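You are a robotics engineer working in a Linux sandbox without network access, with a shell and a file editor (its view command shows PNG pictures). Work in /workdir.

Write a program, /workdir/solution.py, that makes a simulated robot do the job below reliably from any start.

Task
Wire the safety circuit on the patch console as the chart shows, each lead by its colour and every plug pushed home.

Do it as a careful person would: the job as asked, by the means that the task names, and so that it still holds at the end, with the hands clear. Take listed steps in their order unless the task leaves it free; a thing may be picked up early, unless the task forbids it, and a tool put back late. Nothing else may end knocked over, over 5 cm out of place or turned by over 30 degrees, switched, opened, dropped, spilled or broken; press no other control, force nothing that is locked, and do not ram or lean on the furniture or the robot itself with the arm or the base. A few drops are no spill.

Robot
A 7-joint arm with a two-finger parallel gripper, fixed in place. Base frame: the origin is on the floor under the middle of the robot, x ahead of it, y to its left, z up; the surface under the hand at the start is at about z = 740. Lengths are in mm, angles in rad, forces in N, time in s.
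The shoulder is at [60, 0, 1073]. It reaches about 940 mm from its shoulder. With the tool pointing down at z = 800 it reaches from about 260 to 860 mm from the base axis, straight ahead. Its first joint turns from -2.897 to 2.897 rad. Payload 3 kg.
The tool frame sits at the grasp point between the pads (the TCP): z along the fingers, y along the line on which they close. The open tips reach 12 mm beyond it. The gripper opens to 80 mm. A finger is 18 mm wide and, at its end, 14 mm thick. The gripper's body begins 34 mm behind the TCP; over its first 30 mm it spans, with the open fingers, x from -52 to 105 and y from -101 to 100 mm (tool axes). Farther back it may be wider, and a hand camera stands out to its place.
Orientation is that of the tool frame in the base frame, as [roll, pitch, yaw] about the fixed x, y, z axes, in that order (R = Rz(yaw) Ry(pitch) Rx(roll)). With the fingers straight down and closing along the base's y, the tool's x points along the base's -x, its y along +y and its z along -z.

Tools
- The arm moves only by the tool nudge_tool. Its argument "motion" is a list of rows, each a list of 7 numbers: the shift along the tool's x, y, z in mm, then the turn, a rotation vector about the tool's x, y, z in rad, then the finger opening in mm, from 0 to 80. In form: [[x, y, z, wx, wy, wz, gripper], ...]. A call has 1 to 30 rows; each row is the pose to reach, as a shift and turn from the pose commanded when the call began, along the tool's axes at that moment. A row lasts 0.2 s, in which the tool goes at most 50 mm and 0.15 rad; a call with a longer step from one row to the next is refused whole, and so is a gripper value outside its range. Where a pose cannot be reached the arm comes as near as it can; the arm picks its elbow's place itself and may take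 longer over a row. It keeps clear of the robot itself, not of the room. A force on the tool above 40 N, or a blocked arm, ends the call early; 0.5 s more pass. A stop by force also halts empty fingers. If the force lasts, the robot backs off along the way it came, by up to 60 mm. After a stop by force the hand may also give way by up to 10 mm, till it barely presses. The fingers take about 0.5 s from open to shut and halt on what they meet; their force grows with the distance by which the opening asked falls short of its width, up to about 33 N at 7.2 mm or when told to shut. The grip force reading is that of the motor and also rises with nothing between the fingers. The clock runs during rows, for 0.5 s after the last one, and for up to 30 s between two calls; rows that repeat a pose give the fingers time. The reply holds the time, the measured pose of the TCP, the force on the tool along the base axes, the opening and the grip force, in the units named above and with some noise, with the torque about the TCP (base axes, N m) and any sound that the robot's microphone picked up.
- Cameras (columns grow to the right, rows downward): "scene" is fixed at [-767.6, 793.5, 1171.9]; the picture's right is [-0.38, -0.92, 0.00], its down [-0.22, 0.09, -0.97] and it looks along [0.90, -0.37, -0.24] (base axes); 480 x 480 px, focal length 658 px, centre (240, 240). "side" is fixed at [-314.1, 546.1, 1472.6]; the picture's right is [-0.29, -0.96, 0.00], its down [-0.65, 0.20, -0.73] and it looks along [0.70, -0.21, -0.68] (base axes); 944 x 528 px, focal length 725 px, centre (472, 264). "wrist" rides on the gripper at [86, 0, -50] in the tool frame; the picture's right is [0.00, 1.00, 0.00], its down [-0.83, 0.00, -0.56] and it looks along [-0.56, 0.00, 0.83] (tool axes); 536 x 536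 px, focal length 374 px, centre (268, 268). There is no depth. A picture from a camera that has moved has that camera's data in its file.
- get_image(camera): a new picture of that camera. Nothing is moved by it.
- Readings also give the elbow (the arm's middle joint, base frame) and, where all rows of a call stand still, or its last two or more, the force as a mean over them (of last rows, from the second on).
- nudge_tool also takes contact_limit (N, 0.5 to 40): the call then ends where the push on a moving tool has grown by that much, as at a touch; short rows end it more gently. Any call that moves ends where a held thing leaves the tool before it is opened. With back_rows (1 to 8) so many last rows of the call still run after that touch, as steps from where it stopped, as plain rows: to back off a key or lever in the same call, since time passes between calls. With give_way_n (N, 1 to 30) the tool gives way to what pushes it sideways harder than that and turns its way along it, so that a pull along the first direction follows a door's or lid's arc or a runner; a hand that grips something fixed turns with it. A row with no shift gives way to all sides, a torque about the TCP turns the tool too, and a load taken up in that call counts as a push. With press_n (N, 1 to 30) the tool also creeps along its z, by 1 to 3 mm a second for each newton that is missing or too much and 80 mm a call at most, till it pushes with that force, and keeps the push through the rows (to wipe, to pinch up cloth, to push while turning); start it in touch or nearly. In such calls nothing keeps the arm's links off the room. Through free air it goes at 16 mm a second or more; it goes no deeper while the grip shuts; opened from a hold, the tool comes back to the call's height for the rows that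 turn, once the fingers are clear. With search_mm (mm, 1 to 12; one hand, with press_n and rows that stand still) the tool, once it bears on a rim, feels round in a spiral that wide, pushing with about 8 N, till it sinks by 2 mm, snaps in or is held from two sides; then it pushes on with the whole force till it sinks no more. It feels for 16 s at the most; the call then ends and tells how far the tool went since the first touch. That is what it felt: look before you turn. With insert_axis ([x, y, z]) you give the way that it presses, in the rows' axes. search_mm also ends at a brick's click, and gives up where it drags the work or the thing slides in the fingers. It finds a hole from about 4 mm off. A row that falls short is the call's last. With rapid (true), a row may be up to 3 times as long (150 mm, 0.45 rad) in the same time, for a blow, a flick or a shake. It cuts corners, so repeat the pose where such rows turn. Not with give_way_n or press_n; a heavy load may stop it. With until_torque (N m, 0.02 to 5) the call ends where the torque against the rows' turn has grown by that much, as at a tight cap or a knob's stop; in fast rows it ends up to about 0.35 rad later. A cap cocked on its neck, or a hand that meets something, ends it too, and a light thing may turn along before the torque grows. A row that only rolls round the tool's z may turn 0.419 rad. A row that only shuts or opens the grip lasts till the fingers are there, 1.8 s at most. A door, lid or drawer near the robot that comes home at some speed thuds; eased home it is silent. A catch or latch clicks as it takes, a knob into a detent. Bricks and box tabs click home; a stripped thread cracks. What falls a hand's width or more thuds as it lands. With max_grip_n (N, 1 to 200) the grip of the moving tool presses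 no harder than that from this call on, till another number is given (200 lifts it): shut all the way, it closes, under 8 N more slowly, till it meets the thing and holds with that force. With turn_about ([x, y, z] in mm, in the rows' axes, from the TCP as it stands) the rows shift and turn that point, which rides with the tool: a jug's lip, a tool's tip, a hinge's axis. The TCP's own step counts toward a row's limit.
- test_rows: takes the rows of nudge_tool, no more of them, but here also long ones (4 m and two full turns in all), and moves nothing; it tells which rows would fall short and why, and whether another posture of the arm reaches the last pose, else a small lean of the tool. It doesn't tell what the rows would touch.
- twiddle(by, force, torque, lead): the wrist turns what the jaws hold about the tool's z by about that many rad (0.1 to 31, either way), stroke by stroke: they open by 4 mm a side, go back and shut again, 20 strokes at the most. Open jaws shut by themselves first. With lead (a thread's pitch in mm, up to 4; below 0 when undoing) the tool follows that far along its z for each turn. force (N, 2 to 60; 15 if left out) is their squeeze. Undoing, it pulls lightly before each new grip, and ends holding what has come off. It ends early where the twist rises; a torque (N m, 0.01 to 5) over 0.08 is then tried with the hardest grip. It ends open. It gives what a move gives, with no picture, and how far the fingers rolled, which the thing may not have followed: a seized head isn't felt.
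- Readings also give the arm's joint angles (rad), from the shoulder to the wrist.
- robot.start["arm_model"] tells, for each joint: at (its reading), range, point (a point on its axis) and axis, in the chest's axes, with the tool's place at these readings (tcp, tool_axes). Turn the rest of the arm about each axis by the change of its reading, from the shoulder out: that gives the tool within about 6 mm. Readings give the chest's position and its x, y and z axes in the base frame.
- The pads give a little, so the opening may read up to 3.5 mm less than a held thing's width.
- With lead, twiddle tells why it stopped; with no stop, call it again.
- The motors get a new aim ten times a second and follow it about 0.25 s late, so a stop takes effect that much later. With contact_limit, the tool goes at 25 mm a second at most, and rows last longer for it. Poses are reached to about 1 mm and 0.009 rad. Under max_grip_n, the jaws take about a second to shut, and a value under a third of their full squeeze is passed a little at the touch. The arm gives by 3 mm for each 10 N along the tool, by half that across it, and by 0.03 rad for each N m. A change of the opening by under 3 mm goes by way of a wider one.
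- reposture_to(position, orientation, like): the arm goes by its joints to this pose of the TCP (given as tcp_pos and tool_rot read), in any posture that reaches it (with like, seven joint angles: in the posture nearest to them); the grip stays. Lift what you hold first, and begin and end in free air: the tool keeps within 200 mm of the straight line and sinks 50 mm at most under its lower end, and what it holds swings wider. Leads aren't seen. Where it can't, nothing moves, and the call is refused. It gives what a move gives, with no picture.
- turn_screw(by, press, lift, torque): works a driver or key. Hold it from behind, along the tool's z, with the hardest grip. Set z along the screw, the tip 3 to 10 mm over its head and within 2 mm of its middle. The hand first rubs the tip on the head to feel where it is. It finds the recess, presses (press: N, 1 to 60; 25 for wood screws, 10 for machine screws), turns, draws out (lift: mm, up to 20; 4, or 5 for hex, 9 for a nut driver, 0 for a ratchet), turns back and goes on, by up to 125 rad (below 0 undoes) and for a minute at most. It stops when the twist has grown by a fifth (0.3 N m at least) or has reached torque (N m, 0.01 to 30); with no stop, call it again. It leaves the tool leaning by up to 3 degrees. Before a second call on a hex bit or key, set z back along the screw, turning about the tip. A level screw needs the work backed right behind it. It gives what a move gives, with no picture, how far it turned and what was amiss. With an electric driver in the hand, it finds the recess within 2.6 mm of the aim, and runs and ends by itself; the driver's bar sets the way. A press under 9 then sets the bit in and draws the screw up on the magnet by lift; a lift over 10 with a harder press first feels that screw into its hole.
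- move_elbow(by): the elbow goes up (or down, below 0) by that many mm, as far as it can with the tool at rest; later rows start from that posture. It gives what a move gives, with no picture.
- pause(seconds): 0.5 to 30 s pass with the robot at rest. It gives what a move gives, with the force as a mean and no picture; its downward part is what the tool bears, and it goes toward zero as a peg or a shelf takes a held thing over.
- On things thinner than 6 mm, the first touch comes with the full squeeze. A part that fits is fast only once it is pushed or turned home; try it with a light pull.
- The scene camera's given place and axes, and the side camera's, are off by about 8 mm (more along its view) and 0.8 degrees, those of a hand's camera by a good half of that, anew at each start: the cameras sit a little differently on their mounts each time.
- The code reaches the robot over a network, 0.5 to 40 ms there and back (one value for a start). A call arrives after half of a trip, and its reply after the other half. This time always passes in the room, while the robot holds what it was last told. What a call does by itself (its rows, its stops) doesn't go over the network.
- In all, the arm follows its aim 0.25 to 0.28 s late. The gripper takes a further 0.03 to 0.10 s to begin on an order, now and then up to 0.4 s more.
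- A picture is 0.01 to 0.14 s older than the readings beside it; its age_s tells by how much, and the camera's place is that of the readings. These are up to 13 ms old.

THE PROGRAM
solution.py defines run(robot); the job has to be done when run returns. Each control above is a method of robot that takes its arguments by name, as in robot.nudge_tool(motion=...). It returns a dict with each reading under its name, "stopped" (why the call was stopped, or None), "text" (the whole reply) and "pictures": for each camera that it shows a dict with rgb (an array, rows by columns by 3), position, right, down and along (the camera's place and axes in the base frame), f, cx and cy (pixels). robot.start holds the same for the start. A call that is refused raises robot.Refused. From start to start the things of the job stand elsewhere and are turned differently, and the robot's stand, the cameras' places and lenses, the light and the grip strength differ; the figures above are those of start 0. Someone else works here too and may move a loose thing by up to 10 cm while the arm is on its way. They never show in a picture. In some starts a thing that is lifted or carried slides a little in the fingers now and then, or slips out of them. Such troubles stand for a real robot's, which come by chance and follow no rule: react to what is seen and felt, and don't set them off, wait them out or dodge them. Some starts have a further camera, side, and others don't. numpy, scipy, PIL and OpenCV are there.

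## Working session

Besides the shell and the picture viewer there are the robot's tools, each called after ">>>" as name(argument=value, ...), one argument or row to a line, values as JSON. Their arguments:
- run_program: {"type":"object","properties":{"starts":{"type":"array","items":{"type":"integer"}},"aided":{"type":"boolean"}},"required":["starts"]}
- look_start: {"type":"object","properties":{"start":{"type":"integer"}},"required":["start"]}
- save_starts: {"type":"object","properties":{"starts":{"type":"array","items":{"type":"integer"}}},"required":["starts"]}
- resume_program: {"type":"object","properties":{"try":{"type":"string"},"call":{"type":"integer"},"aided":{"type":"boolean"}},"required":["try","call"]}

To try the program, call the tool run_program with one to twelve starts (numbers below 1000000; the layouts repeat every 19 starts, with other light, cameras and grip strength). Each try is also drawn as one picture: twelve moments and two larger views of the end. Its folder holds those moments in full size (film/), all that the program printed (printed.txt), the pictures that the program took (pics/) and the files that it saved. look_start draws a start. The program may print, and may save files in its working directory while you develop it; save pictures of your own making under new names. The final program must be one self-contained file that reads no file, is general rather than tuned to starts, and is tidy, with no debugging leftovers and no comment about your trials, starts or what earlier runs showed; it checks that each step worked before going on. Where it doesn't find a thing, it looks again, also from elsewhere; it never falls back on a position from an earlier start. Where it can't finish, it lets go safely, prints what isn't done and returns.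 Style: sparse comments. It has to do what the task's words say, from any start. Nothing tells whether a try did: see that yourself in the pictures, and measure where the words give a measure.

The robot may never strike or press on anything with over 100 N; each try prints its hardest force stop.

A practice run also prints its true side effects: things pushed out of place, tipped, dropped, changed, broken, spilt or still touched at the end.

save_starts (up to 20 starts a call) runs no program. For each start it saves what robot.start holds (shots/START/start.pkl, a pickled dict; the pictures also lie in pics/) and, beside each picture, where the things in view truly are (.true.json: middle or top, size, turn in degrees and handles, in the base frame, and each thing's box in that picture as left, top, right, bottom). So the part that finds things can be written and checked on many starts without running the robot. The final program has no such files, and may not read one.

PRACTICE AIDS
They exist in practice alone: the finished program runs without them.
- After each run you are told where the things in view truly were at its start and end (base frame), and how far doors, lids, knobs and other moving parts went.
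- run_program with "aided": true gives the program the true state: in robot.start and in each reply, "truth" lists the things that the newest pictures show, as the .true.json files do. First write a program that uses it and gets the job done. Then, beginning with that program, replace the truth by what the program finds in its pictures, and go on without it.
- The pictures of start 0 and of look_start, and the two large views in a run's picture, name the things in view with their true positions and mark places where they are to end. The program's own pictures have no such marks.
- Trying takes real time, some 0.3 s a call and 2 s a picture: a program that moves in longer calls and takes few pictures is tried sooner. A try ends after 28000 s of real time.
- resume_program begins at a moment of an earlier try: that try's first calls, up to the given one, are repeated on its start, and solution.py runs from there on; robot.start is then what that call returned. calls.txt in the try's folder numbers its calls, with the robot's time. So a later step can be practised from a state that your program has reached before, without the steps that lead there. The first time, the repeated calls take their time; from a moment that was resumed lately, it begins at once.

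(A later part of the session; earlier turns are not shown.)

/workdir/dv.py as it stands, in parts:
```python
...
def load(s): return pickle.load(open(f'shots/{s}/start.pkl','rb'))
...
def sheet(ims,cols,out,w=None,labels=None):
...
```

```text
   . go t=16.7 [-34.4 -90.8 376.3] y=-0 t=-27.9 e=[-34.4  -0.8 -23.7] 0.1 F=[0.6 0.4 0.5] w=80.2 q=[ 0.85  0.97  0.23  0.42 -0.09  2.24  0.2 ] ['out of reach, approached as far as the arm can: row 6 (row 6: the arm is stretched; short by 42.0 mm and 0.0 rad)']
[10, 6, 4, 6, 4, 5, 4, 10] 0.0454546502656914 [549.64 557.39 739.59] 44.97204437036491 [-2.31  2.09 -4.75] [-0.46 -0.45  0.02] [0.38 0.37 0.29 0.   0.55 0.29 0.26 0.   0.   0.  ]
[10, 7, 5, 6, 4, 5, 4, 10] 0.047204147585357376 [549.69 557.37 739.62] 44.95947091758162 [-2.37  2.1  -4.76] [-0.47 -0.45  0.03] [0.33 0.32 0.28 0.   0.5  0.28 0.26 0.   0.   0.  ]
[10, 7, 5, 6, 4, 5, 4, 10] 0.04581763278875606 [549.69 557.36 739.62] 44.9598040094068 [-2.38  2.1  -4.76] [-0.47 -0.45  0.03] [0.33 0.32 0.28 0.   0.5  0.27 0.26 0.   0.   0.  ]
   . elbow t=18.1 [-47.1 -97.8 376.7] y=-0 t=-28.0 e=[0. 0. 0.] 0.0 F=[0.4 0.1 0.5] w=80.2 q=[ 0.84  0.92  0.2   0.51 -0.07  2.2   0.2 ] ['out of reach, approached as far as the arm can: row 1']

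start 9: the program ran to its end; ended at 18 s after 19 calls; force stops 0; side effects: none; picture: runs/006_start9/film.png
truly, at the start (base frame, mm): red lead middle [619.0, 204.0, 743.0]; red plug middle [552.0, 334.0, 746.0], turned 111.0 degrees; red plug middle [591.0, 347.0, 746.0], turned 112.0 degrees; yellow lead middle [236.0, 397.0, 749.0]; yellow plug middle [309.0, 267.0, 746.0], turned -158.0 degrees; yellow plug middle [335.0, 297.0, 746.0], turned 8.0 degrees; green lead middle [515.0, 68.0, 743.0]; green plug middle [431.0, 188.0, 746.0], turned 96.0 degrees; green plug middle [469.0, 207.0, 746.0], turned 94.0 degrees; black lead middle [329.0, 404.0, 745.0]; black plug middle [457.0, 342.0, 746.0], turned -105.0 degrees; black plug middle [477.0, 384.0, 746.0], turned -166.0 degrees; blue lead middle [298.0, 402.0, 744.0]; blue plug middle [388.0, 291.0, 746.0], turned 56.0 degrees; blue plug middle [420.0, 316.0, 746.0], turned -36.0 degrees; wiring chart middle [734.0, 586.0, 908.0], turned -50.0 degrees
truly, at the end (base frame, mm): red lead middle [619.0, 204.0, 743.0]; red plug middle [552.0, 334.0, 746.0], turned 111.0 degrees; red plug middle [591.0, 347.0, 746.0], turned 112.0 degrees; yellow lead middle [236.0, 397.0, 749.0]; yellow plug middle [309.0, 267.0, 746.0], turned -158.0 degrees; yellow plug middle [335.0, 297.0, 746.0], turned 8.0 degrees; green lead middle [515.0, 68.0, 743.0]; green plug middle [431.0, 188.0, 746.0], turned 96.0 degrees; green plug middle [469.0, 207.0, 746.0], turned 94.0 degrees; black lead middle [329.0, 404.0, 745.0]; black plug middle [457.0, 342.0, 746.0], turned -105.0 degrees; black plug middle [477.0, 384.0, 746.0], turned -166.0 degrees; blue lead middle [298.0, 402.0, 744.0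]; blue plug middle [388.0, 291.0, 746.0], turned 56.0 degrees; blue plug middle [420.0, 316.0, 746.0], turned -36.0 degrees; wiring chart middle [734.0, 586.0, 908.0], turned -50.0 degrees
row 9 8 [534.46 428.16 782.  ] 0.7861986131459517
   . go t=2.0 [ 400.8  294.  1121.4] y=45 t=8.1 e=[ 0.6  0.3 -0.6] 0.2 F=[-0.7  0.3  0.5] w=80.3 q=[ 0.83 -0.41 -0.11  2.4  -0.04  1.01 -0.04] 
row 10 9 [520.3  448.82 782.  ] 0.7865154090573875
   . go t=3.4 [  -0.  -111.   439.8] y=-0 t=21.9 e=[-0.  -1.  -0.2] 0.1 F=[ 0.1  0.4 -0.4] w=80.3 q=[ 0.84 -0.3  -0.07  2.24 -0.02  0.82  0.  ] 
   . go t=5.5 [-110.5 -110.7  169.3] y=-25 t=10.1 e=[-0.5 -0.7 -0.7] 0.3 F=[ 0.2 -0.2  0.4] w=80.3 q=[ 0.84  0.18  0.13  2.34 -0.28  0.49  0.86] 
   . go t=7.2 [ -0.8 -75.2 111. ] y=-0 t=22.1 e=[-0.8 -0.2  1. ] 0.4 F=[ 0.4 -0.7  0. ] w=80.3 q=[ 0.6   0.38  0.11  2.38 -0.4  -0.    0.31] 
   . go t=8.8 [ 109.8 -108.5  171.6] y=25 t=10.1 e=[-0.2  1.5  1.6] 0.1 F=[ 0.3 -1.1 -0.9] w=80.3 q=[-0.13  0.24  0.67  2.33 -0.07  0.49 -0.64] 
   . go t=10.7 [200.6 -90.9 259. ] y=0 t=-28.0 e=[ 0.6 -0.9 -1. ] 0.2 F=[ 0.4  0.1 -0.1] w=80.3 q=[ 0.12  0.53  0.45  1.52 -0.33  1.63 -0.16] 
   . go t=12.4 [  0.3 -91.4 260.6] y=0 t=-28.1 e=[ 0.3 -1.4  0.6] 0.1 F=[ 0.3 -0.  -1.4] w=80.3 q=[ 0.29  0.44  0.56  1.68 -0.19  1.58  0.13] 
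   . go t=14.9 [-200.5  -87.2  259.2] y=0 t=-28.1 e=[-0.5  2.8 -0.8] 0.1 F=[0.5 0.1 0.4] w=80.3 q=[ 0.57  0.57  0.64  1.53 -0.14  1.6   0.45] 
   . go t=17.0 [  1.3 -88.7 401.6] y=0 t=-28.0 e=[1.3 1.3 1.6] 0.1 F=[-0.6 -0.3 -0.9] w=80.3 q=[ 0.33  0.38  0.56  1.39 -0.15  1.92  0.1 ] 
[10, 8, 4, 8, 5, 8, 5, 10] 0.039349183819792806 [512.88 449.7  739.21] 44.98104193850462 [ 6.03 -3.58  2.51] [0.08 0.   0.04] [0.35 0.33 0.27 0.   0.51 0.23 0.25 0.   0.   0.  ]
[10, 8, 4, 8, 5, 8, 5, 10] 0.041950818146849755 [512.88 449.71 739.19] 44.98247725815338 [ 6.05 -3.6   2.51] [0.07 0.   0.04] [0.34 0.33 0.27 0.   0.51 0.23 0.25 0.   0.   0.  ]
[10, 8, 4, 8, 5, 8, 5, 10] 0.043315311800459506 [512.87 449.71 739.18] 44.98185639338514 [ 6.05 -3.6   2.51] [0.07 0.   0.04] [0.34 0.33 0.27 0.   0.51 0.23 0.25 0.   0.   0.  ]
   . elbow t=18.3 [  7.4 -84.  402.5] y=0 t=-28.1 e=[0. 0. 0.] 0.0 F=[-0.5  1.3  0. ] w=80.3 q=[ 0.33  0.38  0.56  1.39 -0.15  1.92  0.1 ] ['out of reach, approached as far as the arm can: row 1']
```

```bash
cd /workdir && ls && ls src runs && cat src/*.py dbg.py
```

```text
ba0.pkl
ba0.py
base0.py
dbg.py
dv.py
lib.py
pics
runs
shots
solution.py
src
start0
t1.py
t2.py
t3.py
view
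runs:
002_start0
003_start0
004_start0
005_start0
006_start0
006_start1
006_start2
006_start3
006_start4
006_start5
006_start6
006_start7
006_start8
006_start9

src:
00_head.py
10_view.py
20_kin.py
30_console.py
40_arm.py
"""Wire the patch console as its chart shows. Lengths in mm, angles in rad."""
import itertools

import cv2
import numpy as np
from scipy.optimize import least_squares, minimize
from scipy.spatial.transform import Rotation

rad = np.radians
norm = np.linalg.norm
UP = np.array([0.0, 0.0, 1.0])
COLOURS = ("red", "yellow", "green", "black", "blue")

TABLE_Z = 740.0
SOCKETS, PITCH, SOCKET_Z, RING = 10, 48.0, 42.0, 7.0
CONSOLE_HALF, CONSOLE_DEPTH, CONSOLE_TOP = 250.0, 85.0, 104.0
# A plug's frame has its origin in the middle of the body and x along the pin.
BODY_HALF, BODY_SIDE, PIN, SLEEVE = 15.0, 6.0, 18.0, 11.0


def wrap(angle):
    return (angle + np.pi) % (2 * np.pi) - np.pi


def heading(yaw):
    return np.array([np.cos(yaw), np.sin(yaw), 0.0])


def azimuth(v):
    return float(np.arctan2(v[1], v[0]))


def turn(vector):
    return cv2.Rodrigues(np.asarray(vector, float))[0]


def turn_vector(matrix):
    return Rotation.from_matrix(matrix).as_rotvec()


def hand(yaw, tilt):
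    """Tool axes with the camera behind and the fingers leaning forward, towards yaw."""
    z = heading(yaw) * np.sin(tilt) - UP * np.cos(tilt)
    x = -heading(yaw) * np.cos(tilt) - UP * np.sin(tilt)
    return np.column_stack([x, np.cross(z, x), z])


def disc(radius):
    size = 2 * max(1, int(round(radius))) + 1
    return cv2.getStructuringElement(cv2.MORPH_ELLIPSE, (size, size))


class View:
    """A picture with its camera; mount is the shared correction of the camera's pose."""

    def __init__(self, picture, mount, opening=80.0):
        self.rgb = np.ascontiguousarray(picture["rgb"])
        self.given_place = np.array(picture["position"], float)
        axes = np.column_stack([picture["right"], picture["down"], picture["along"]])
        self.given_axes = Rotation.from_matrix(axes).as_matrix()
        self.f = float(picture["f"])
        self.centre = np.array([picture["cx"], picture["cy"]]) - 0.5
        self.size = np.array(self.rgb.shape[1::-1])
        self.mount = mount
        self.opening = opening

    def pose(self, mount=None):
        mount = self.mount if mount is None else mount
        return self.given_place + self.given_axes @ mount[:3], self.given_axes @ turn(mount[3:])

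    def project(self, points, mount=None):
        place, axes = self.pose(mount)
        q = (points - place) @ axes
        return q[..., :2] / np.maximum(q[..., 2:], 1e-3) * self.f + self.centre

    def on_level(self, pixels, z):
        """Where the pixels' rays meet the level z, and at what depth."""
        place, axes = self.pose()
        flat = (np.asarray(pixels, float) - self.centre) / self.f
        rays = np.concatenate([flat, np.ones_like(flat[..., :1])], -1) @ axes.T
        depth = (z - place[2]) / np.minimum(rays[..., 2], -1e-3)
        return place + rays * depth[..., None], depth

    def shows(self, points, border=2):
        pixels = self.project(points)
        return np.all((pixels >= border) & (pixels <= self.size - 1 - border), -1)

    def sample(self, image, points):
        pixels = np.clip(self.project(points), -9, 9999).astype(np.float32)
        return cv2.remap(image, pixels[..., 0], pixels[..., 1], cv2.INTER_LINEAR)


def dark_spots(view, z):
    """Places on the level z of round spots that could be socket rings."""
    grey = view.rgb.min(2)
    paper = cv2.morphologyEx(grey, cv2.MORPH_CLOSE, disc(14))
    dark = (grey < 0.62 * paper).astype(np.uint8)
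    dark = cv2.morphologyEx(dark, cv2.MORPH_OPEN, disc(1))
    spots = []
    for outline in cv2.findContours(dark, cv2.RETR_EXTERNAL, cv2.CHAIN_APPROX_NONE)[0]:
        m = cv2.moments(outline)
        if m["m00"] < 6 or m["m00"] < 0.82 * cv2.contourArea(cv2.convexHull(outline)):
            continue
        place, depth = view.on_level([m["m10"] / m["m00"], m["m01"] / m["m00"]], z)
        spread = np.linalg.eigvalsh([[m["mu20"], m["mu11"]], [m["mu11"], m["mu02"]]]) / m["m00"]
        short, long = (2 * np.sqrt(np.maximum(spread, 0)) + 0.5) * depth / view.f
        if 0.7 * RING < long < 1.5 * RING and short > 0.35 * RING:
            spots.append(place)
    return np.array(spots).reshape(-1, 3)


def socket_row(view):
    """The longest evenly spaced row of rings: (count, span in pitches, middle, facing yaw)."""
    spots = dark_spots(view, TABLE_Z + SOCKET_Z)
    best = (0, 0, None, None)
    for a, b in itertools.combinations(spots, 2):
        steps = round(norm(b - a) / PITCH)
        if not 3 <= steps < SOCKETS or abs(norm(b - a) / steps / PITCH - 1) > 0.035:
            continue
        marks = np.linspace(a, b, steps + 1)
        count = int((norm(marks[:, None] - spots, axis=2).min(1) < 4).sum())
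        if count > best[0]:
            facing = np.cross(UP, b - a)
            facing *= np.sign(facing @ (a - view.given_place))
            best = (count, steps, (a + b) / 2, azimuth(facing))
    return best


class Kinematics:
    def __init__(self, start):
        model = start["arm_model"]
        chest = np.array(start["chest position"], float)
        self.zero = np.array(model["at"], float)
        self.low, self.high = np.array(model["range"], float).T
        self.points = np.array(model["point"], float) + chest
        self.axes = np.array(model["axis"], float)
        self.axes /= norm(self.axes, axis=1, keepdims=True)
        self.tcp = np.array(model["tcp"], float) + chest
        self.tool = Rotation.from_matrix(np.array(model["tool_axes"], float).T).as_matrix()

    def forward(self, q):
        """Tool place, tool axes, and the point and direction of each joint's axis."""
        R, shift = np.eye(3), np.zeros(3)
        points, axes = np.empty((7, 3)), np.empty((7, 3))
        for i in range(7):
            points[i], axes[i] = R @ self.points[i] + shift, R @ self.axes[i]
            R = R @ turn(self.axes[i] * (q[i] - self.zero[i]))
            shift = points[i] - R @ self.points[i]
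        return R @ self.tcp + shift, R @ self.tool, points, axes

    def solve(self, place, R, q, margin=0.05, rounds=40):
        """Joint angles near q that reach the pose, or None."""
        low, high = self.low + margin, self.high - margin
        q = np.clip(q, low, high)
        for _ in range(rounds):
            p, now, points, axes = self.forward(q)
            miss = np.concatenate([(place - p) / 300, cv2.Rodrigues(R @ now.T)[0].ravel()])
            if norm(miss) < 1e-3:
                return q
            J = np.vstack([np.cross(axes, p - points).T / 300, axes.T])
            for _ in range(3):
                step = J.T @ np.linalg.solve(J @ J.T + 1e-3 * np.eye(6), miss)
                stuck = ((q <= low) & (step < 0)) | ((q >= high) & (step > 0))
                if not stuck.any():
                    break
                J[:, stuck] = 0
            q = np.clip(q + step * min(1, 0.4 / max(abs(step).max(), 1e-9)), low, high)
        return None


def ring_template(step):
    g = np.arange(-9, 9 + step / 2, step)
    r = np.hypot(g[None], g[:, None])
    ring = np.clip((r - RING) * 1.5 + 0.5, 0, 1) + 0.35 * np.exp(-((r - 2.7) / 0.7) ** 2)
    return ring.astype(np.float32)


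def peak(scores):
    """Column and row of the highest score to a fraction of a pixel, or None on the border."""
    y, x = np.unravel_index(scores.argmax(), scores.shape)
    if not (0 < y < scores.shape[0] - 1 and 0 < x < scores.shape[1] - 1):
        return None
    a, b, c = scores[y, x - 1:x + 2]
    d, e, f = scores[y - 1:y + 2, x]
    return np.array([x + (a - c) / (2 * (a - 2 * b + c) - 1e-9), y + (d - f) / (2 * (d - 2 * e + f) - 1e-9)])


class Console:
    """Its frame: x along the face to the right, y into the face, z up from the table."""

    def __init__(self, middle, yaw, mount):
        self.state = np.array([middle[0], middle[1], TABLE_Z, yaw])
        self.mount = mount
        self.sightings = []

    @property
    def yaw(self):
        return self.state[3]

    @property
    def table(self):
        return self.state[2]

    @property
    def axes(self):
        return np.column_stack([heading(self.yaw - np.pi / 2), heading(self.yaw), UP])

    def world(self, *local):
        local = np.asarray(local[0] if len(local) == 1 else local, float)
        return self.state[:3] + local @ self.axes.T

    def local(self, points):
        return (points - self.state[:3]) @ self.axes

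    def socket(self, index):
        return self.world(self.socket_x(index), 0, SOCKET_Z)

    @staticmethod
    def socket_x(index):
        return (index - (SOCKETS - 1) / 2) * PITCH

    def find_ring(self, view, index, reach):
        """The pixel of a socket's ring, looked for within reach of its expected place."""
        step = 0.25
        g = np.arange(-9 - reach, 9 + reach + step / 2, step)
        right = self.axes[:, 0]
        patch = self.socket(index) + g[None, :, None] * right - g[:, None, None] * UP
        if not view.shows(patch[::len(g) - 1, ::len(g) - 1]).all():
            return None
        grey = view.sample(view.rgb, patch).min(2).astype(np.float32)
        scores = cv2.matchTemplate(grey, ring_template(step), cv2.TM_CCOEFF_NORMED)
        at = peak(scores)
        if at is None or scores.max() < 0.82:
            return None
        dx, dy = at * step - reach
        return view.project(self.socket(index) + dx * right - dy * UP)

    def sight(self, view, reach, indices=range(SOCKETS)):
        found = [(i, self.find_ring(view, i, reach)) for i in indices]
        found = [(i, pixel) for i, pixel in found if pixel is not None]
        if found:
            self.sightings.append((view, np.array([i for i, _ in found]), np.array([p for _, p in found])))
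        return len(found)

    def fit(self):
        """Fit the console's pose and the hand camera's mount to all rings seen so far."""
        def misses(x):
            rows = [(x[2:3] - TABLE_Z) / 0.5, x[4:7] / 4.0, x[7:] / 0.01]
            for view, indices, pixels in self.sightings:
                rings = x[:3] + SOCKET_Z * UP + self.socket_x(indices)[:, None] * heading(x[3] - np.pi / 2)
                miss = view.project(rings, x[4:]) - pixels
                shared = miss.mean(0)
                rows += [shared / 0.35, (miss - shared).ravel() / 0.2]
            return np.concatenate(rows)

        result = least_squares(misses, np.concatenate([self.state, self.mount]), loss="soft_l1", x_scale="jac")
        self.state = result.x[:4]
        self.mount[:] = result.x[4:]
        self.cov = np.sqrt(np.diag(np.linalg.inv(result.jac.T@result.jac)))
        return float(np.median(abs(result.fun[7:]))) * 0.25


class Arm:
    """Moves the hand by place, yaw and tilt; yaw is kept unwrapped, as the wrist has turned."""

    def __init__(self, robot):
        self.robot = robot
        self.kinematics = Kinematics(robot.start)
        self.mount = np.zeros(6)
        self.opening = 80.0
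        self.yaw = 0.0
        self.read(robot.start)
        self.aim, self.aim_axes = self.place, self.axes

    def read(self, reply):
        self.reply = reply
        self.place = np.array(reply["tcp_pos"], float)
        self.axes = Rotation.from_euler("xyz", reply["tool_rot"]).as_matrix()
        self.joints = np.array(reply["joint angles"], float)
        self.width = reply["gripper_width"]
        self.force = np.array(reply.get("mean force", reply["wrist_force"]), float)
        side = self.axes[:, 1]
        self.yaw += wrap(azimuth(side) - np.pi / 2 - self.yaw)
        self.tilt = float(np.arctan2(self.axes[:, 2] @ heading(self.yaw), -self.axes[2, 2]))

    def path(self, start, place, yaw, tilt, step):
        p0, yaw0, tilt0 = start
        angle = np.hypot(yaw - yaw0, tilt - tilt0)
        count = int(max(1, np.ceil(norm(place - p0) / step), np.ceil(angle / 0.135)))
        return [(p0 + (place - p0) * t, hand(yaw0 + (yaw - yaw0) * t, tilt0 + (tilt - tilt0) * t))
                for t in np.arange(1, count + 1) / count]

    def rows(self, poses, origin, axes):
        rows = []
        for place, R in poses:
            w = turn_vector(axes.T @ R)
            rows.append([*map(float, axes.T @ (place - origin)), *map(float, w * (norm(w) > 0.005)), self.opening])
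        return rows

    def go(self, place=None, yaw=None, tilt=None, step=44.0, rest=0, opening=None, **options):
        """Move straight to the pose; True if the hand got there."""
        place = self.place if place is None else np.array(place, float)
        yaw = self.yaw if yaw is None else yaw
        tilt = self.tilt if tilt is None else tilt
        if opening is not None:
            self.opening = float(opening)
        poses = self.path((self.place, self.yaw, self.tilt), place, yaw, tilt, step)
        # The hand misses its aim a little; a short move keeps that miss, a long one doesn't.
        if norm(place - self.place) < 25:
            self.aim = self.place
        if norm(turn_vector(self.axes.T @ poses[-1][1])) < 0.03:
            self.aim_axes = self.axes
        while poses:
            batch, poses = poses[:20], poses[20:]
            batch += batch[-1:] * (0 if poses else rest)
            self.read(self.robot.nudge_tool(motion=self.rows(batch, self.aim, self.aim_axes), **options))
            self.aim, self.aim_axes = batch[-1]
            miss = turn_vector(self.aim_axes.T @ self.axes)
            DBG(self,'go',batch[-1][0],miss)
            if self.reply["stopped"] or norm(self.place - self.aim) > 7 or norm(miss) > 0.04:
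                self.aim, self.aim_axes = self.place, self.axes
                return False
            self.aim = self.aim + 0.3 * (self.place - self.aim)
            self.aim_axes = self.aim_axes @ turn(0.3 * miss)
        return True

    def raise_elbow(self):
        self.read(self.robot.move_elbow(by=300))
        DBG(self,'elbow',self.place,np.zeros(3))

    def look(self):
        picture = self.robot.get_image(camera="wrist")["pictures"]["wrist"]
        LOG.append((picture,self.reply))
        return View(picture, self.mount, self.width)


import pickle
np.set_printoptions(precision=2,suppress=True,linewidth=220)
LOG=[]
CONS=[None]
def DBG(a,what,p,miss):
    L=(lambda x:x) if CONS[0] is None else CONS[0].local
    y0=0 if CONS[0] is None else CONS[0].yaw
    extra=[l for l in a.reply['text'].split('\n') if l.split(':')[0] not in ('clock','tcp_pos','tool_rot','wrist_force','mean force','ft_torque','gripper_width','grip_force','joint angles','elbow','chest position','chest axes',"joints allow a turn about the tool's z of",'stops so far')]
    print(f"   . {what} t={a.reply['clock']} {L(a.place).round(1)} y={np.degrees(a.yaw-y0):.0f} t={np.degrees(a.tilt):.1f} e={(L(a.place)-L(p)).round(1)} {np.degrees(norm(miss)):.1f} F={(a.force if CONS[0] is None else a.force@CONS[0].axes).round(1)} w={a.width} q={a.joints} {extra if extra else ''}")
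```

```bash
cd /workdir && cat dv.py && sed -n '/^def find_console/,$p' solution.py && cat shots/0/pics/*wrist*.true.json | head -80
```

```text
import numpy as np, pickle, json, cv2
def load(s): return pickle.load(open(f'shots/{s}/start.pkl','rb'))
def ray(p,u,v): 
    d=np.array(p['along'])+np.array(p['right'])*(u-p['cx'])/p['f']+np.array(p['down'])*(v-p['cy'])/p['f']; return d/np.linalg.norm(d)
def onz(p,u,v,z):
    d=ray(p,u,v); o=np.array(p['position']); return o+d*(z-o[2])/d[2]
def crop(src,box,k,out):
    im=cv2.imread(src) if isinstance(src,str) else src[:,:,::-1]
    x0,y0,x1,y1=box
    cv2.imwrite(out,cv2.resize(im[y0:y1,x0:x1],None,fx=k,fy=k,interpolation=cv2.INTER_CUBIC))
def sheet(ims,cols,out,w=None,labels=None):
    ims=[np.ascontiguousarray(i) for i in ims]
    if w: ims=[cv2.resize(i,(w,int(i.shape[0]*w/i.shape[1])),interpolation=cv2.INTER_AREA if w<i.shape[1] else cv2.INTER_CUBIC) for i in ims]
    H=max(i.shape[0] for i in ims); W=max(i.shape[1] for i in ims); rows=(len(ims)+cols-1)//cols
    S=np.zeros((H*rows,W*cols,3),np.uint8)
    for k,i in enumerate(ims):
        i=i.copy(); cv2.putText(i,str(labels[k] if labels else k),(4,16),0,0.5,(255,0,255),1)
        S[(k//cols)*H:(k//cols)*H+i.shape[0],(k%cols)*W:(k%cols)*W+i.shape[1]]=i
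    cv2.imwrite(out,S[:,:,::-1])
def find_console(arm):
    view = View(arm.robot.start["pictures"]["wrist"], arm.mount)
    first = azimuth(arm.place)
    sweep = [first + rad(a) for a in (0, 40, -40, 80, -80, 120, -120)]
    for _ in range(12):
        count, span, middle, yaw = socket_row(view)
        print('row',count,span,middle,yaw)
        if count >= 8 and span == SOCKETS - 1:
            return Console(middle, yaw, arm.mount)
        if count >= 5:
            arm.go(middle - 190 * heading(yaw) + 340 * UP, yaw, rad(8), rest=1)
        else:
            yaw = sweep.pop(0)
            arm.go(400 * heading(yaw) + (TABLE_Z + 390) * UP, yaw, rad(8), rest=1)
        view = arm.look()
def run(robot):
    arm=Arm(robot)
    C=find_console(arm); CONS[0]=C
    V=[]
    for x,y,z,yy,t in [(0,-110,440,0,22),(-110,-110,170,-25,10),(0,-75,110,0,22),(110,-110,170,25,10),(200,-90,260,0,-28),(0,-90,260,0,-28),(-200,-90,260,0,-28),(0,-90,400,0,-28)]:
        arm.go(C.world(x,y,z),C.yaw+rad(yy),rad(t),rest=1); V.append(arm.look())
    for reach in (14,4,2):
        C.sightings=[]; n=[C.sight(v,reach) for v in V]; e=C.fit()
        print(n,e,C.state[:3],np.degrees(C.yaw),arm.mount[:3],np.degrees(arm.mount[3:]),C.cov)
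    arm.raise_elbow()
    pickle.dump((LOG,C.state,arm.mount),open('log.pkl','wb'))
{"time_s": 0.0, "things": [{"name": "red lead", "centre": [548.0, 226.0, 743.0], "corners": [[603.0, 150.0, 742.0], [632.0, 186.0, 742.0], [468.0, 317.0, 746.0], [448.0, 280.0, 746.0]], "top_z": 746.0, "box": [42, 282, 149, 386]}, {"name": "red plug", "centre": [423.0, 293.0, 746.0], "size": [12.0, 12.0, 59.0], "yaw": 150.0, "tilt": 90, "foot_top_z": [740.0, 752.0], "box": [108, 241, 129, 283]}, {"name": "red plug", "centre": [444.0, 330.0, 746.0], "size": [12.0, 12.0, 59.0], "yaw": 150.0, "tilt": 90, "foot_top_z": [740.0, 752.0], "box": [145, 257, 166, 297]}, {"name": "yellow lead", "centre": [81.0, 339.0, 742.0], "corners": [[174.0, 264.0, 746.0], [194.0, 301.0, 746.0], [-2.0, 403.0, 742.0], [-16.0, 380.0, 740.0]], "top_z": 746.0, "box": [59, 0, 66, 7]}, {"name": "yellow plug", "centre": [198.0, 251.0, 746.0], "size": [12.0, 12.0, 59.0], "yaw": -134.0, "tilt": 90, "foot_top_z": [740.0, 752.0], "box": [0, 0, 12, 36]}, {"name": "yellow plug", "centre": [218.0, 288.0, 746.0], "size": [12.0, 12.0, 59.0], "yaw": -145.0, "tilt": 90, "foot_top_z": [740.0, 752.0], "box": [41, 4, 69, 83]}, {"name": "green lead", "centre": [456.0, 168.0, 743.0], "corners": [[554.0, 139.0, 742.0], [557.0, 166.0, 742.0], [343.0, 207.0, 746.0], [337.0, 165.0, 746.0]], "top_z": 746.0, "box": [0, 197, 53, 350]}, {"name": "green plug", "centre": [310.0, 170.0, 746.0], "size": [12.0, 12.0, 59.0], "yaw": 166.0, "tilt": 90, "foot_top_z": [740.0, 752.0]}, {"name": "green plug", "centre": [316.0, 211.0, 746.0], "size": [12.0, 12.0, 59.0], "yaw": 160.0, "tilt": 90, "foot_top_z": [740.0, 752.0], "box": [0, 136, 19, 197]}, {"name": "black lead", "centre": [232.0, 490.0, 743.0], "corners": [[316.0, 405.0, 746.0], [340.0, 440.0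, 746.0], [156.0, 564.0, 742.0], [138.0, 536.0, 742.0]], "top_z": 746.0, "box": [212, 0, 388, 190]}, {"name": "black plug", "centre": [338.0, 390.0, 746.0], "size": [12.0, 12.0, 59.0], "yaw": 139.0, "tilt": 90, "foot_top_z": [740.0, 752.0], "box": [183, 162, 216, 212]}, {"name": "black plug", "centre": [362.0, 424.0, 746.0], "size": [12.0, 12.0, 59.0], "yaw": 132.0, "tilt": 90, "foot_top_z": [740.0, 752.0], "box": [219, 187, 254, 233]}, {"name": "blue lead", "centre": [145.0, 469.0, 743.0], "corners": [[214.0, 373.0, 746.0], [244.0, 403.0, 746.0], [81.0, 549.0, 742.0], [61.0, 529.0, 742.0]], "top_z": 746.0, "box": [159, 0, 265, 80]}, {"name": "blue plug", "centre": [234.0, 354.0, 746.0], "size": [12.0, 12.0, 59.0], "yaw": 123.0, "tilt": 90, "foot_top_z": [740.0, 752.0], "box": [120, 34, 164, 97]}, {"name": "blue plug", "centre": [263.0, 384.0, 746.0], "size": [12.0, 12.0, 59.0], "yaw": 125.0, "tilt": 90, "foot_top_z": [740.0, 752.0], "box": [162, 76, 206, 132]}, {"name": "wiring chart", "centre": [575.0, 619.0, 908.0], "size": [420.0, 193.0, 335.0], "yaw": -50.0, "tilt": 0, "foot_top_z": [740.0, 1075.0], "box": [220, 213, 536, 536]}]}
```

```bash
cd /workdir && cat > v1.py <<'E'
from dv import *
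import sys
ims=[]
for s in (1,4):
    LOG,st,m=pickle.load(open(f'runs/006_start{s}/log.pkl','rb'))
    ims+=[p['rgb'][::-1,::-1] for p,r in LOG[-8:]]
sheet(ims,4,'view/a.png',w=400)
E
python v1.py; ls runs/006_start1; head -c 1500 runs/006_start1/printed.txt
```

```text
calls.txt
film
film.png
log.pkl
pics
printed.txt
solution.py
row 6 5 [575.72 454.91 782.  ] 0.7771163517083651
   . go t=2.0 [ 441.   321.9 1123.3] y=45 t=8.0 e=[0.7 0.2 1.3] 0.2 F=[-0.5 -0.3  0.2] w=80.0 q=[ 0.68 -0.26  0.02  2.25  0.02  1.   -0.09] 
row 10 9 [509.64 516.93 782.  ] 0.7782635151704876
   . go t=3.5 [  -0.7 -110.4  440.2] y=-0 t=22.0 e=[-0.7 -0.4  0.2] 0.5 F=[ 0.3 -0.3 -0.2] w=80.0 q=[ 0.72 -0.17  0.14  2.1  -0.01  0.83  0.1 ] 
   . go t=5.7 [-108.5 -111.1  170.2] y=-25 t=9.9 e=[ 1.5 -1.1  0.2] 0.2 F=[-0.1  0.2  1. ] w=80.0 q=[ 0.82  0.32  0.25  2.14 -0.35  0.59  0.98] 
   . go t=7.3 [  0.2 -75.6 109.8] y=0 t=22.1 e=[ 0.2 -0.6 -0.2] 0.2 F=[-0.1 -0.8 -0.2] w=80.0 q=[ 0.68  0.46  0.12  2.21 -0.58  0.1   0.56] 
   . go t=8.8 [ 111.  -110.2  170.3] y=25 t=10.0 e=[ 1.  -0.2  0.3] 0.2 F=[-0.3 -0.   0. ] w=80.0 q=[-0.06  0.34  0.71  2.23 -0.25  0.52 -0.4 ] 
   . go t=10.8 [200.8 -90.4 260. ] y=-0 t=-27.8 e=[ 0.8 -0.4  0. ] 0.2 F=[ 0.6 -0.7  0.4] w=80.0 q=[ 0.2   0.63  0.5   1.38 -0.33  1.7  -0.05] 
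   . go t=12.7 [  1.5 -91.  259.2] y=0 t=-27.9 e=[ 1.5 -1.  -0.8] 0.1 F=[-0.5 -0.1  0. ] w=80.0 q=[ 0.4   0.59  0.59  1.47 -0.22  1.65  0.24] 
   . go t=14.6 [-201.7  -89.3  259.3] y=0 t=-27.9 e=[-1.7  0.7 -0.7] 0.1 F=[-0.6 -0.1  0.4] w=80.0 q=[ 0.73  0.79  0.62  1.19 -0.19  1.72  0.53] 
   . go t=16.6 [ -1.4 -87.4 402.3] y=-0 t=-27.8 e=[-1.4  2.6  2.3] 0.2 F=[ 0.3  1.  -0.3] w=80.0 q=[ 0.46  0.59  0.62  1.1  -0.21  2.01  0.25] 
[10, 6, 4, 6, 3, 5, 3, 10] 0.03976525696690025 [513.39 522.05 739.35] 45.014157871595124 [-1.79  4.01  6.
```

View /workdir/view/a.png

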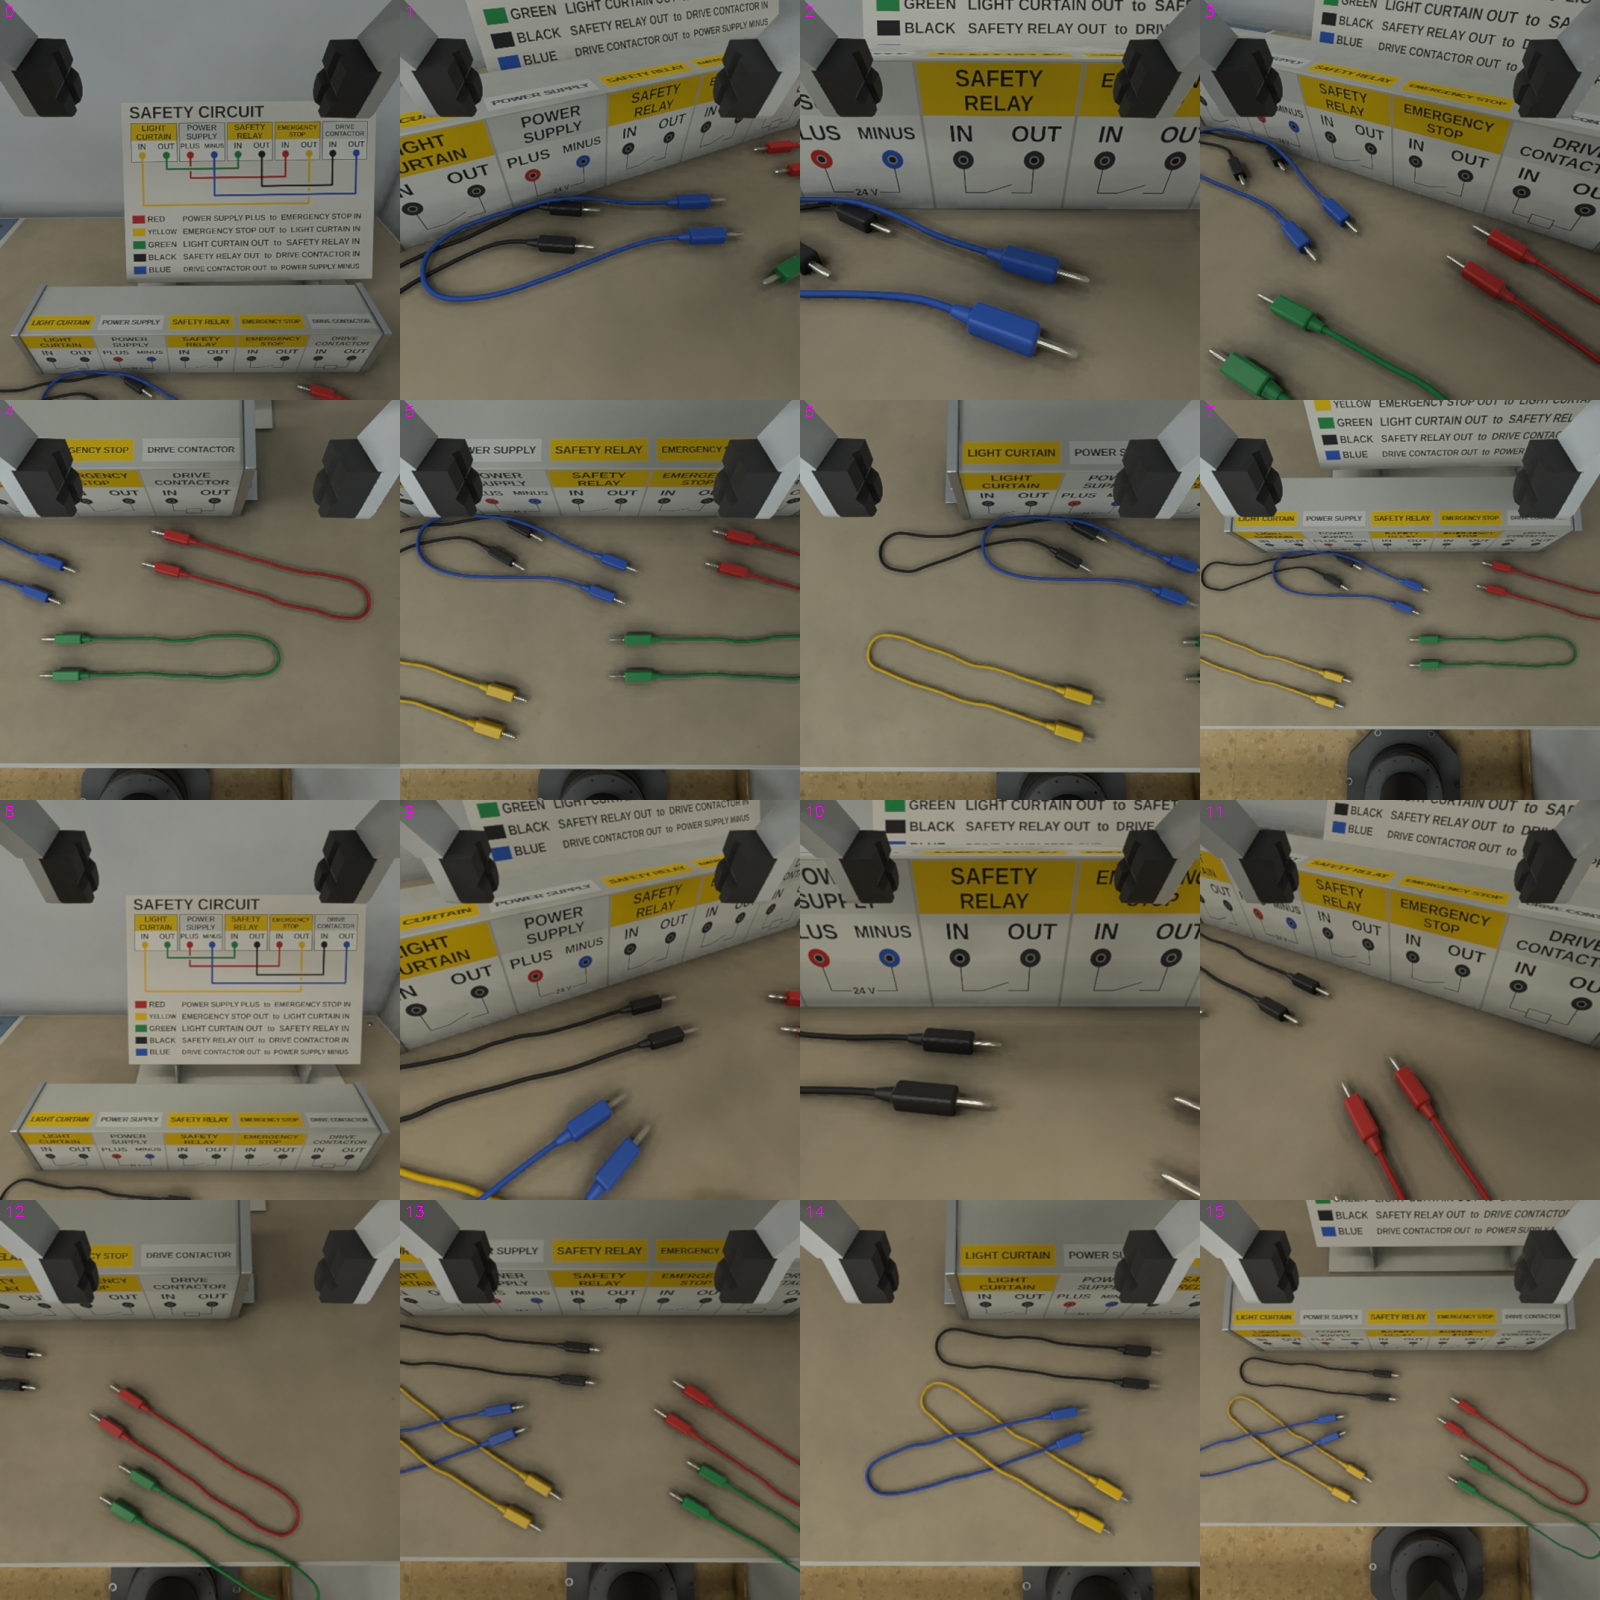

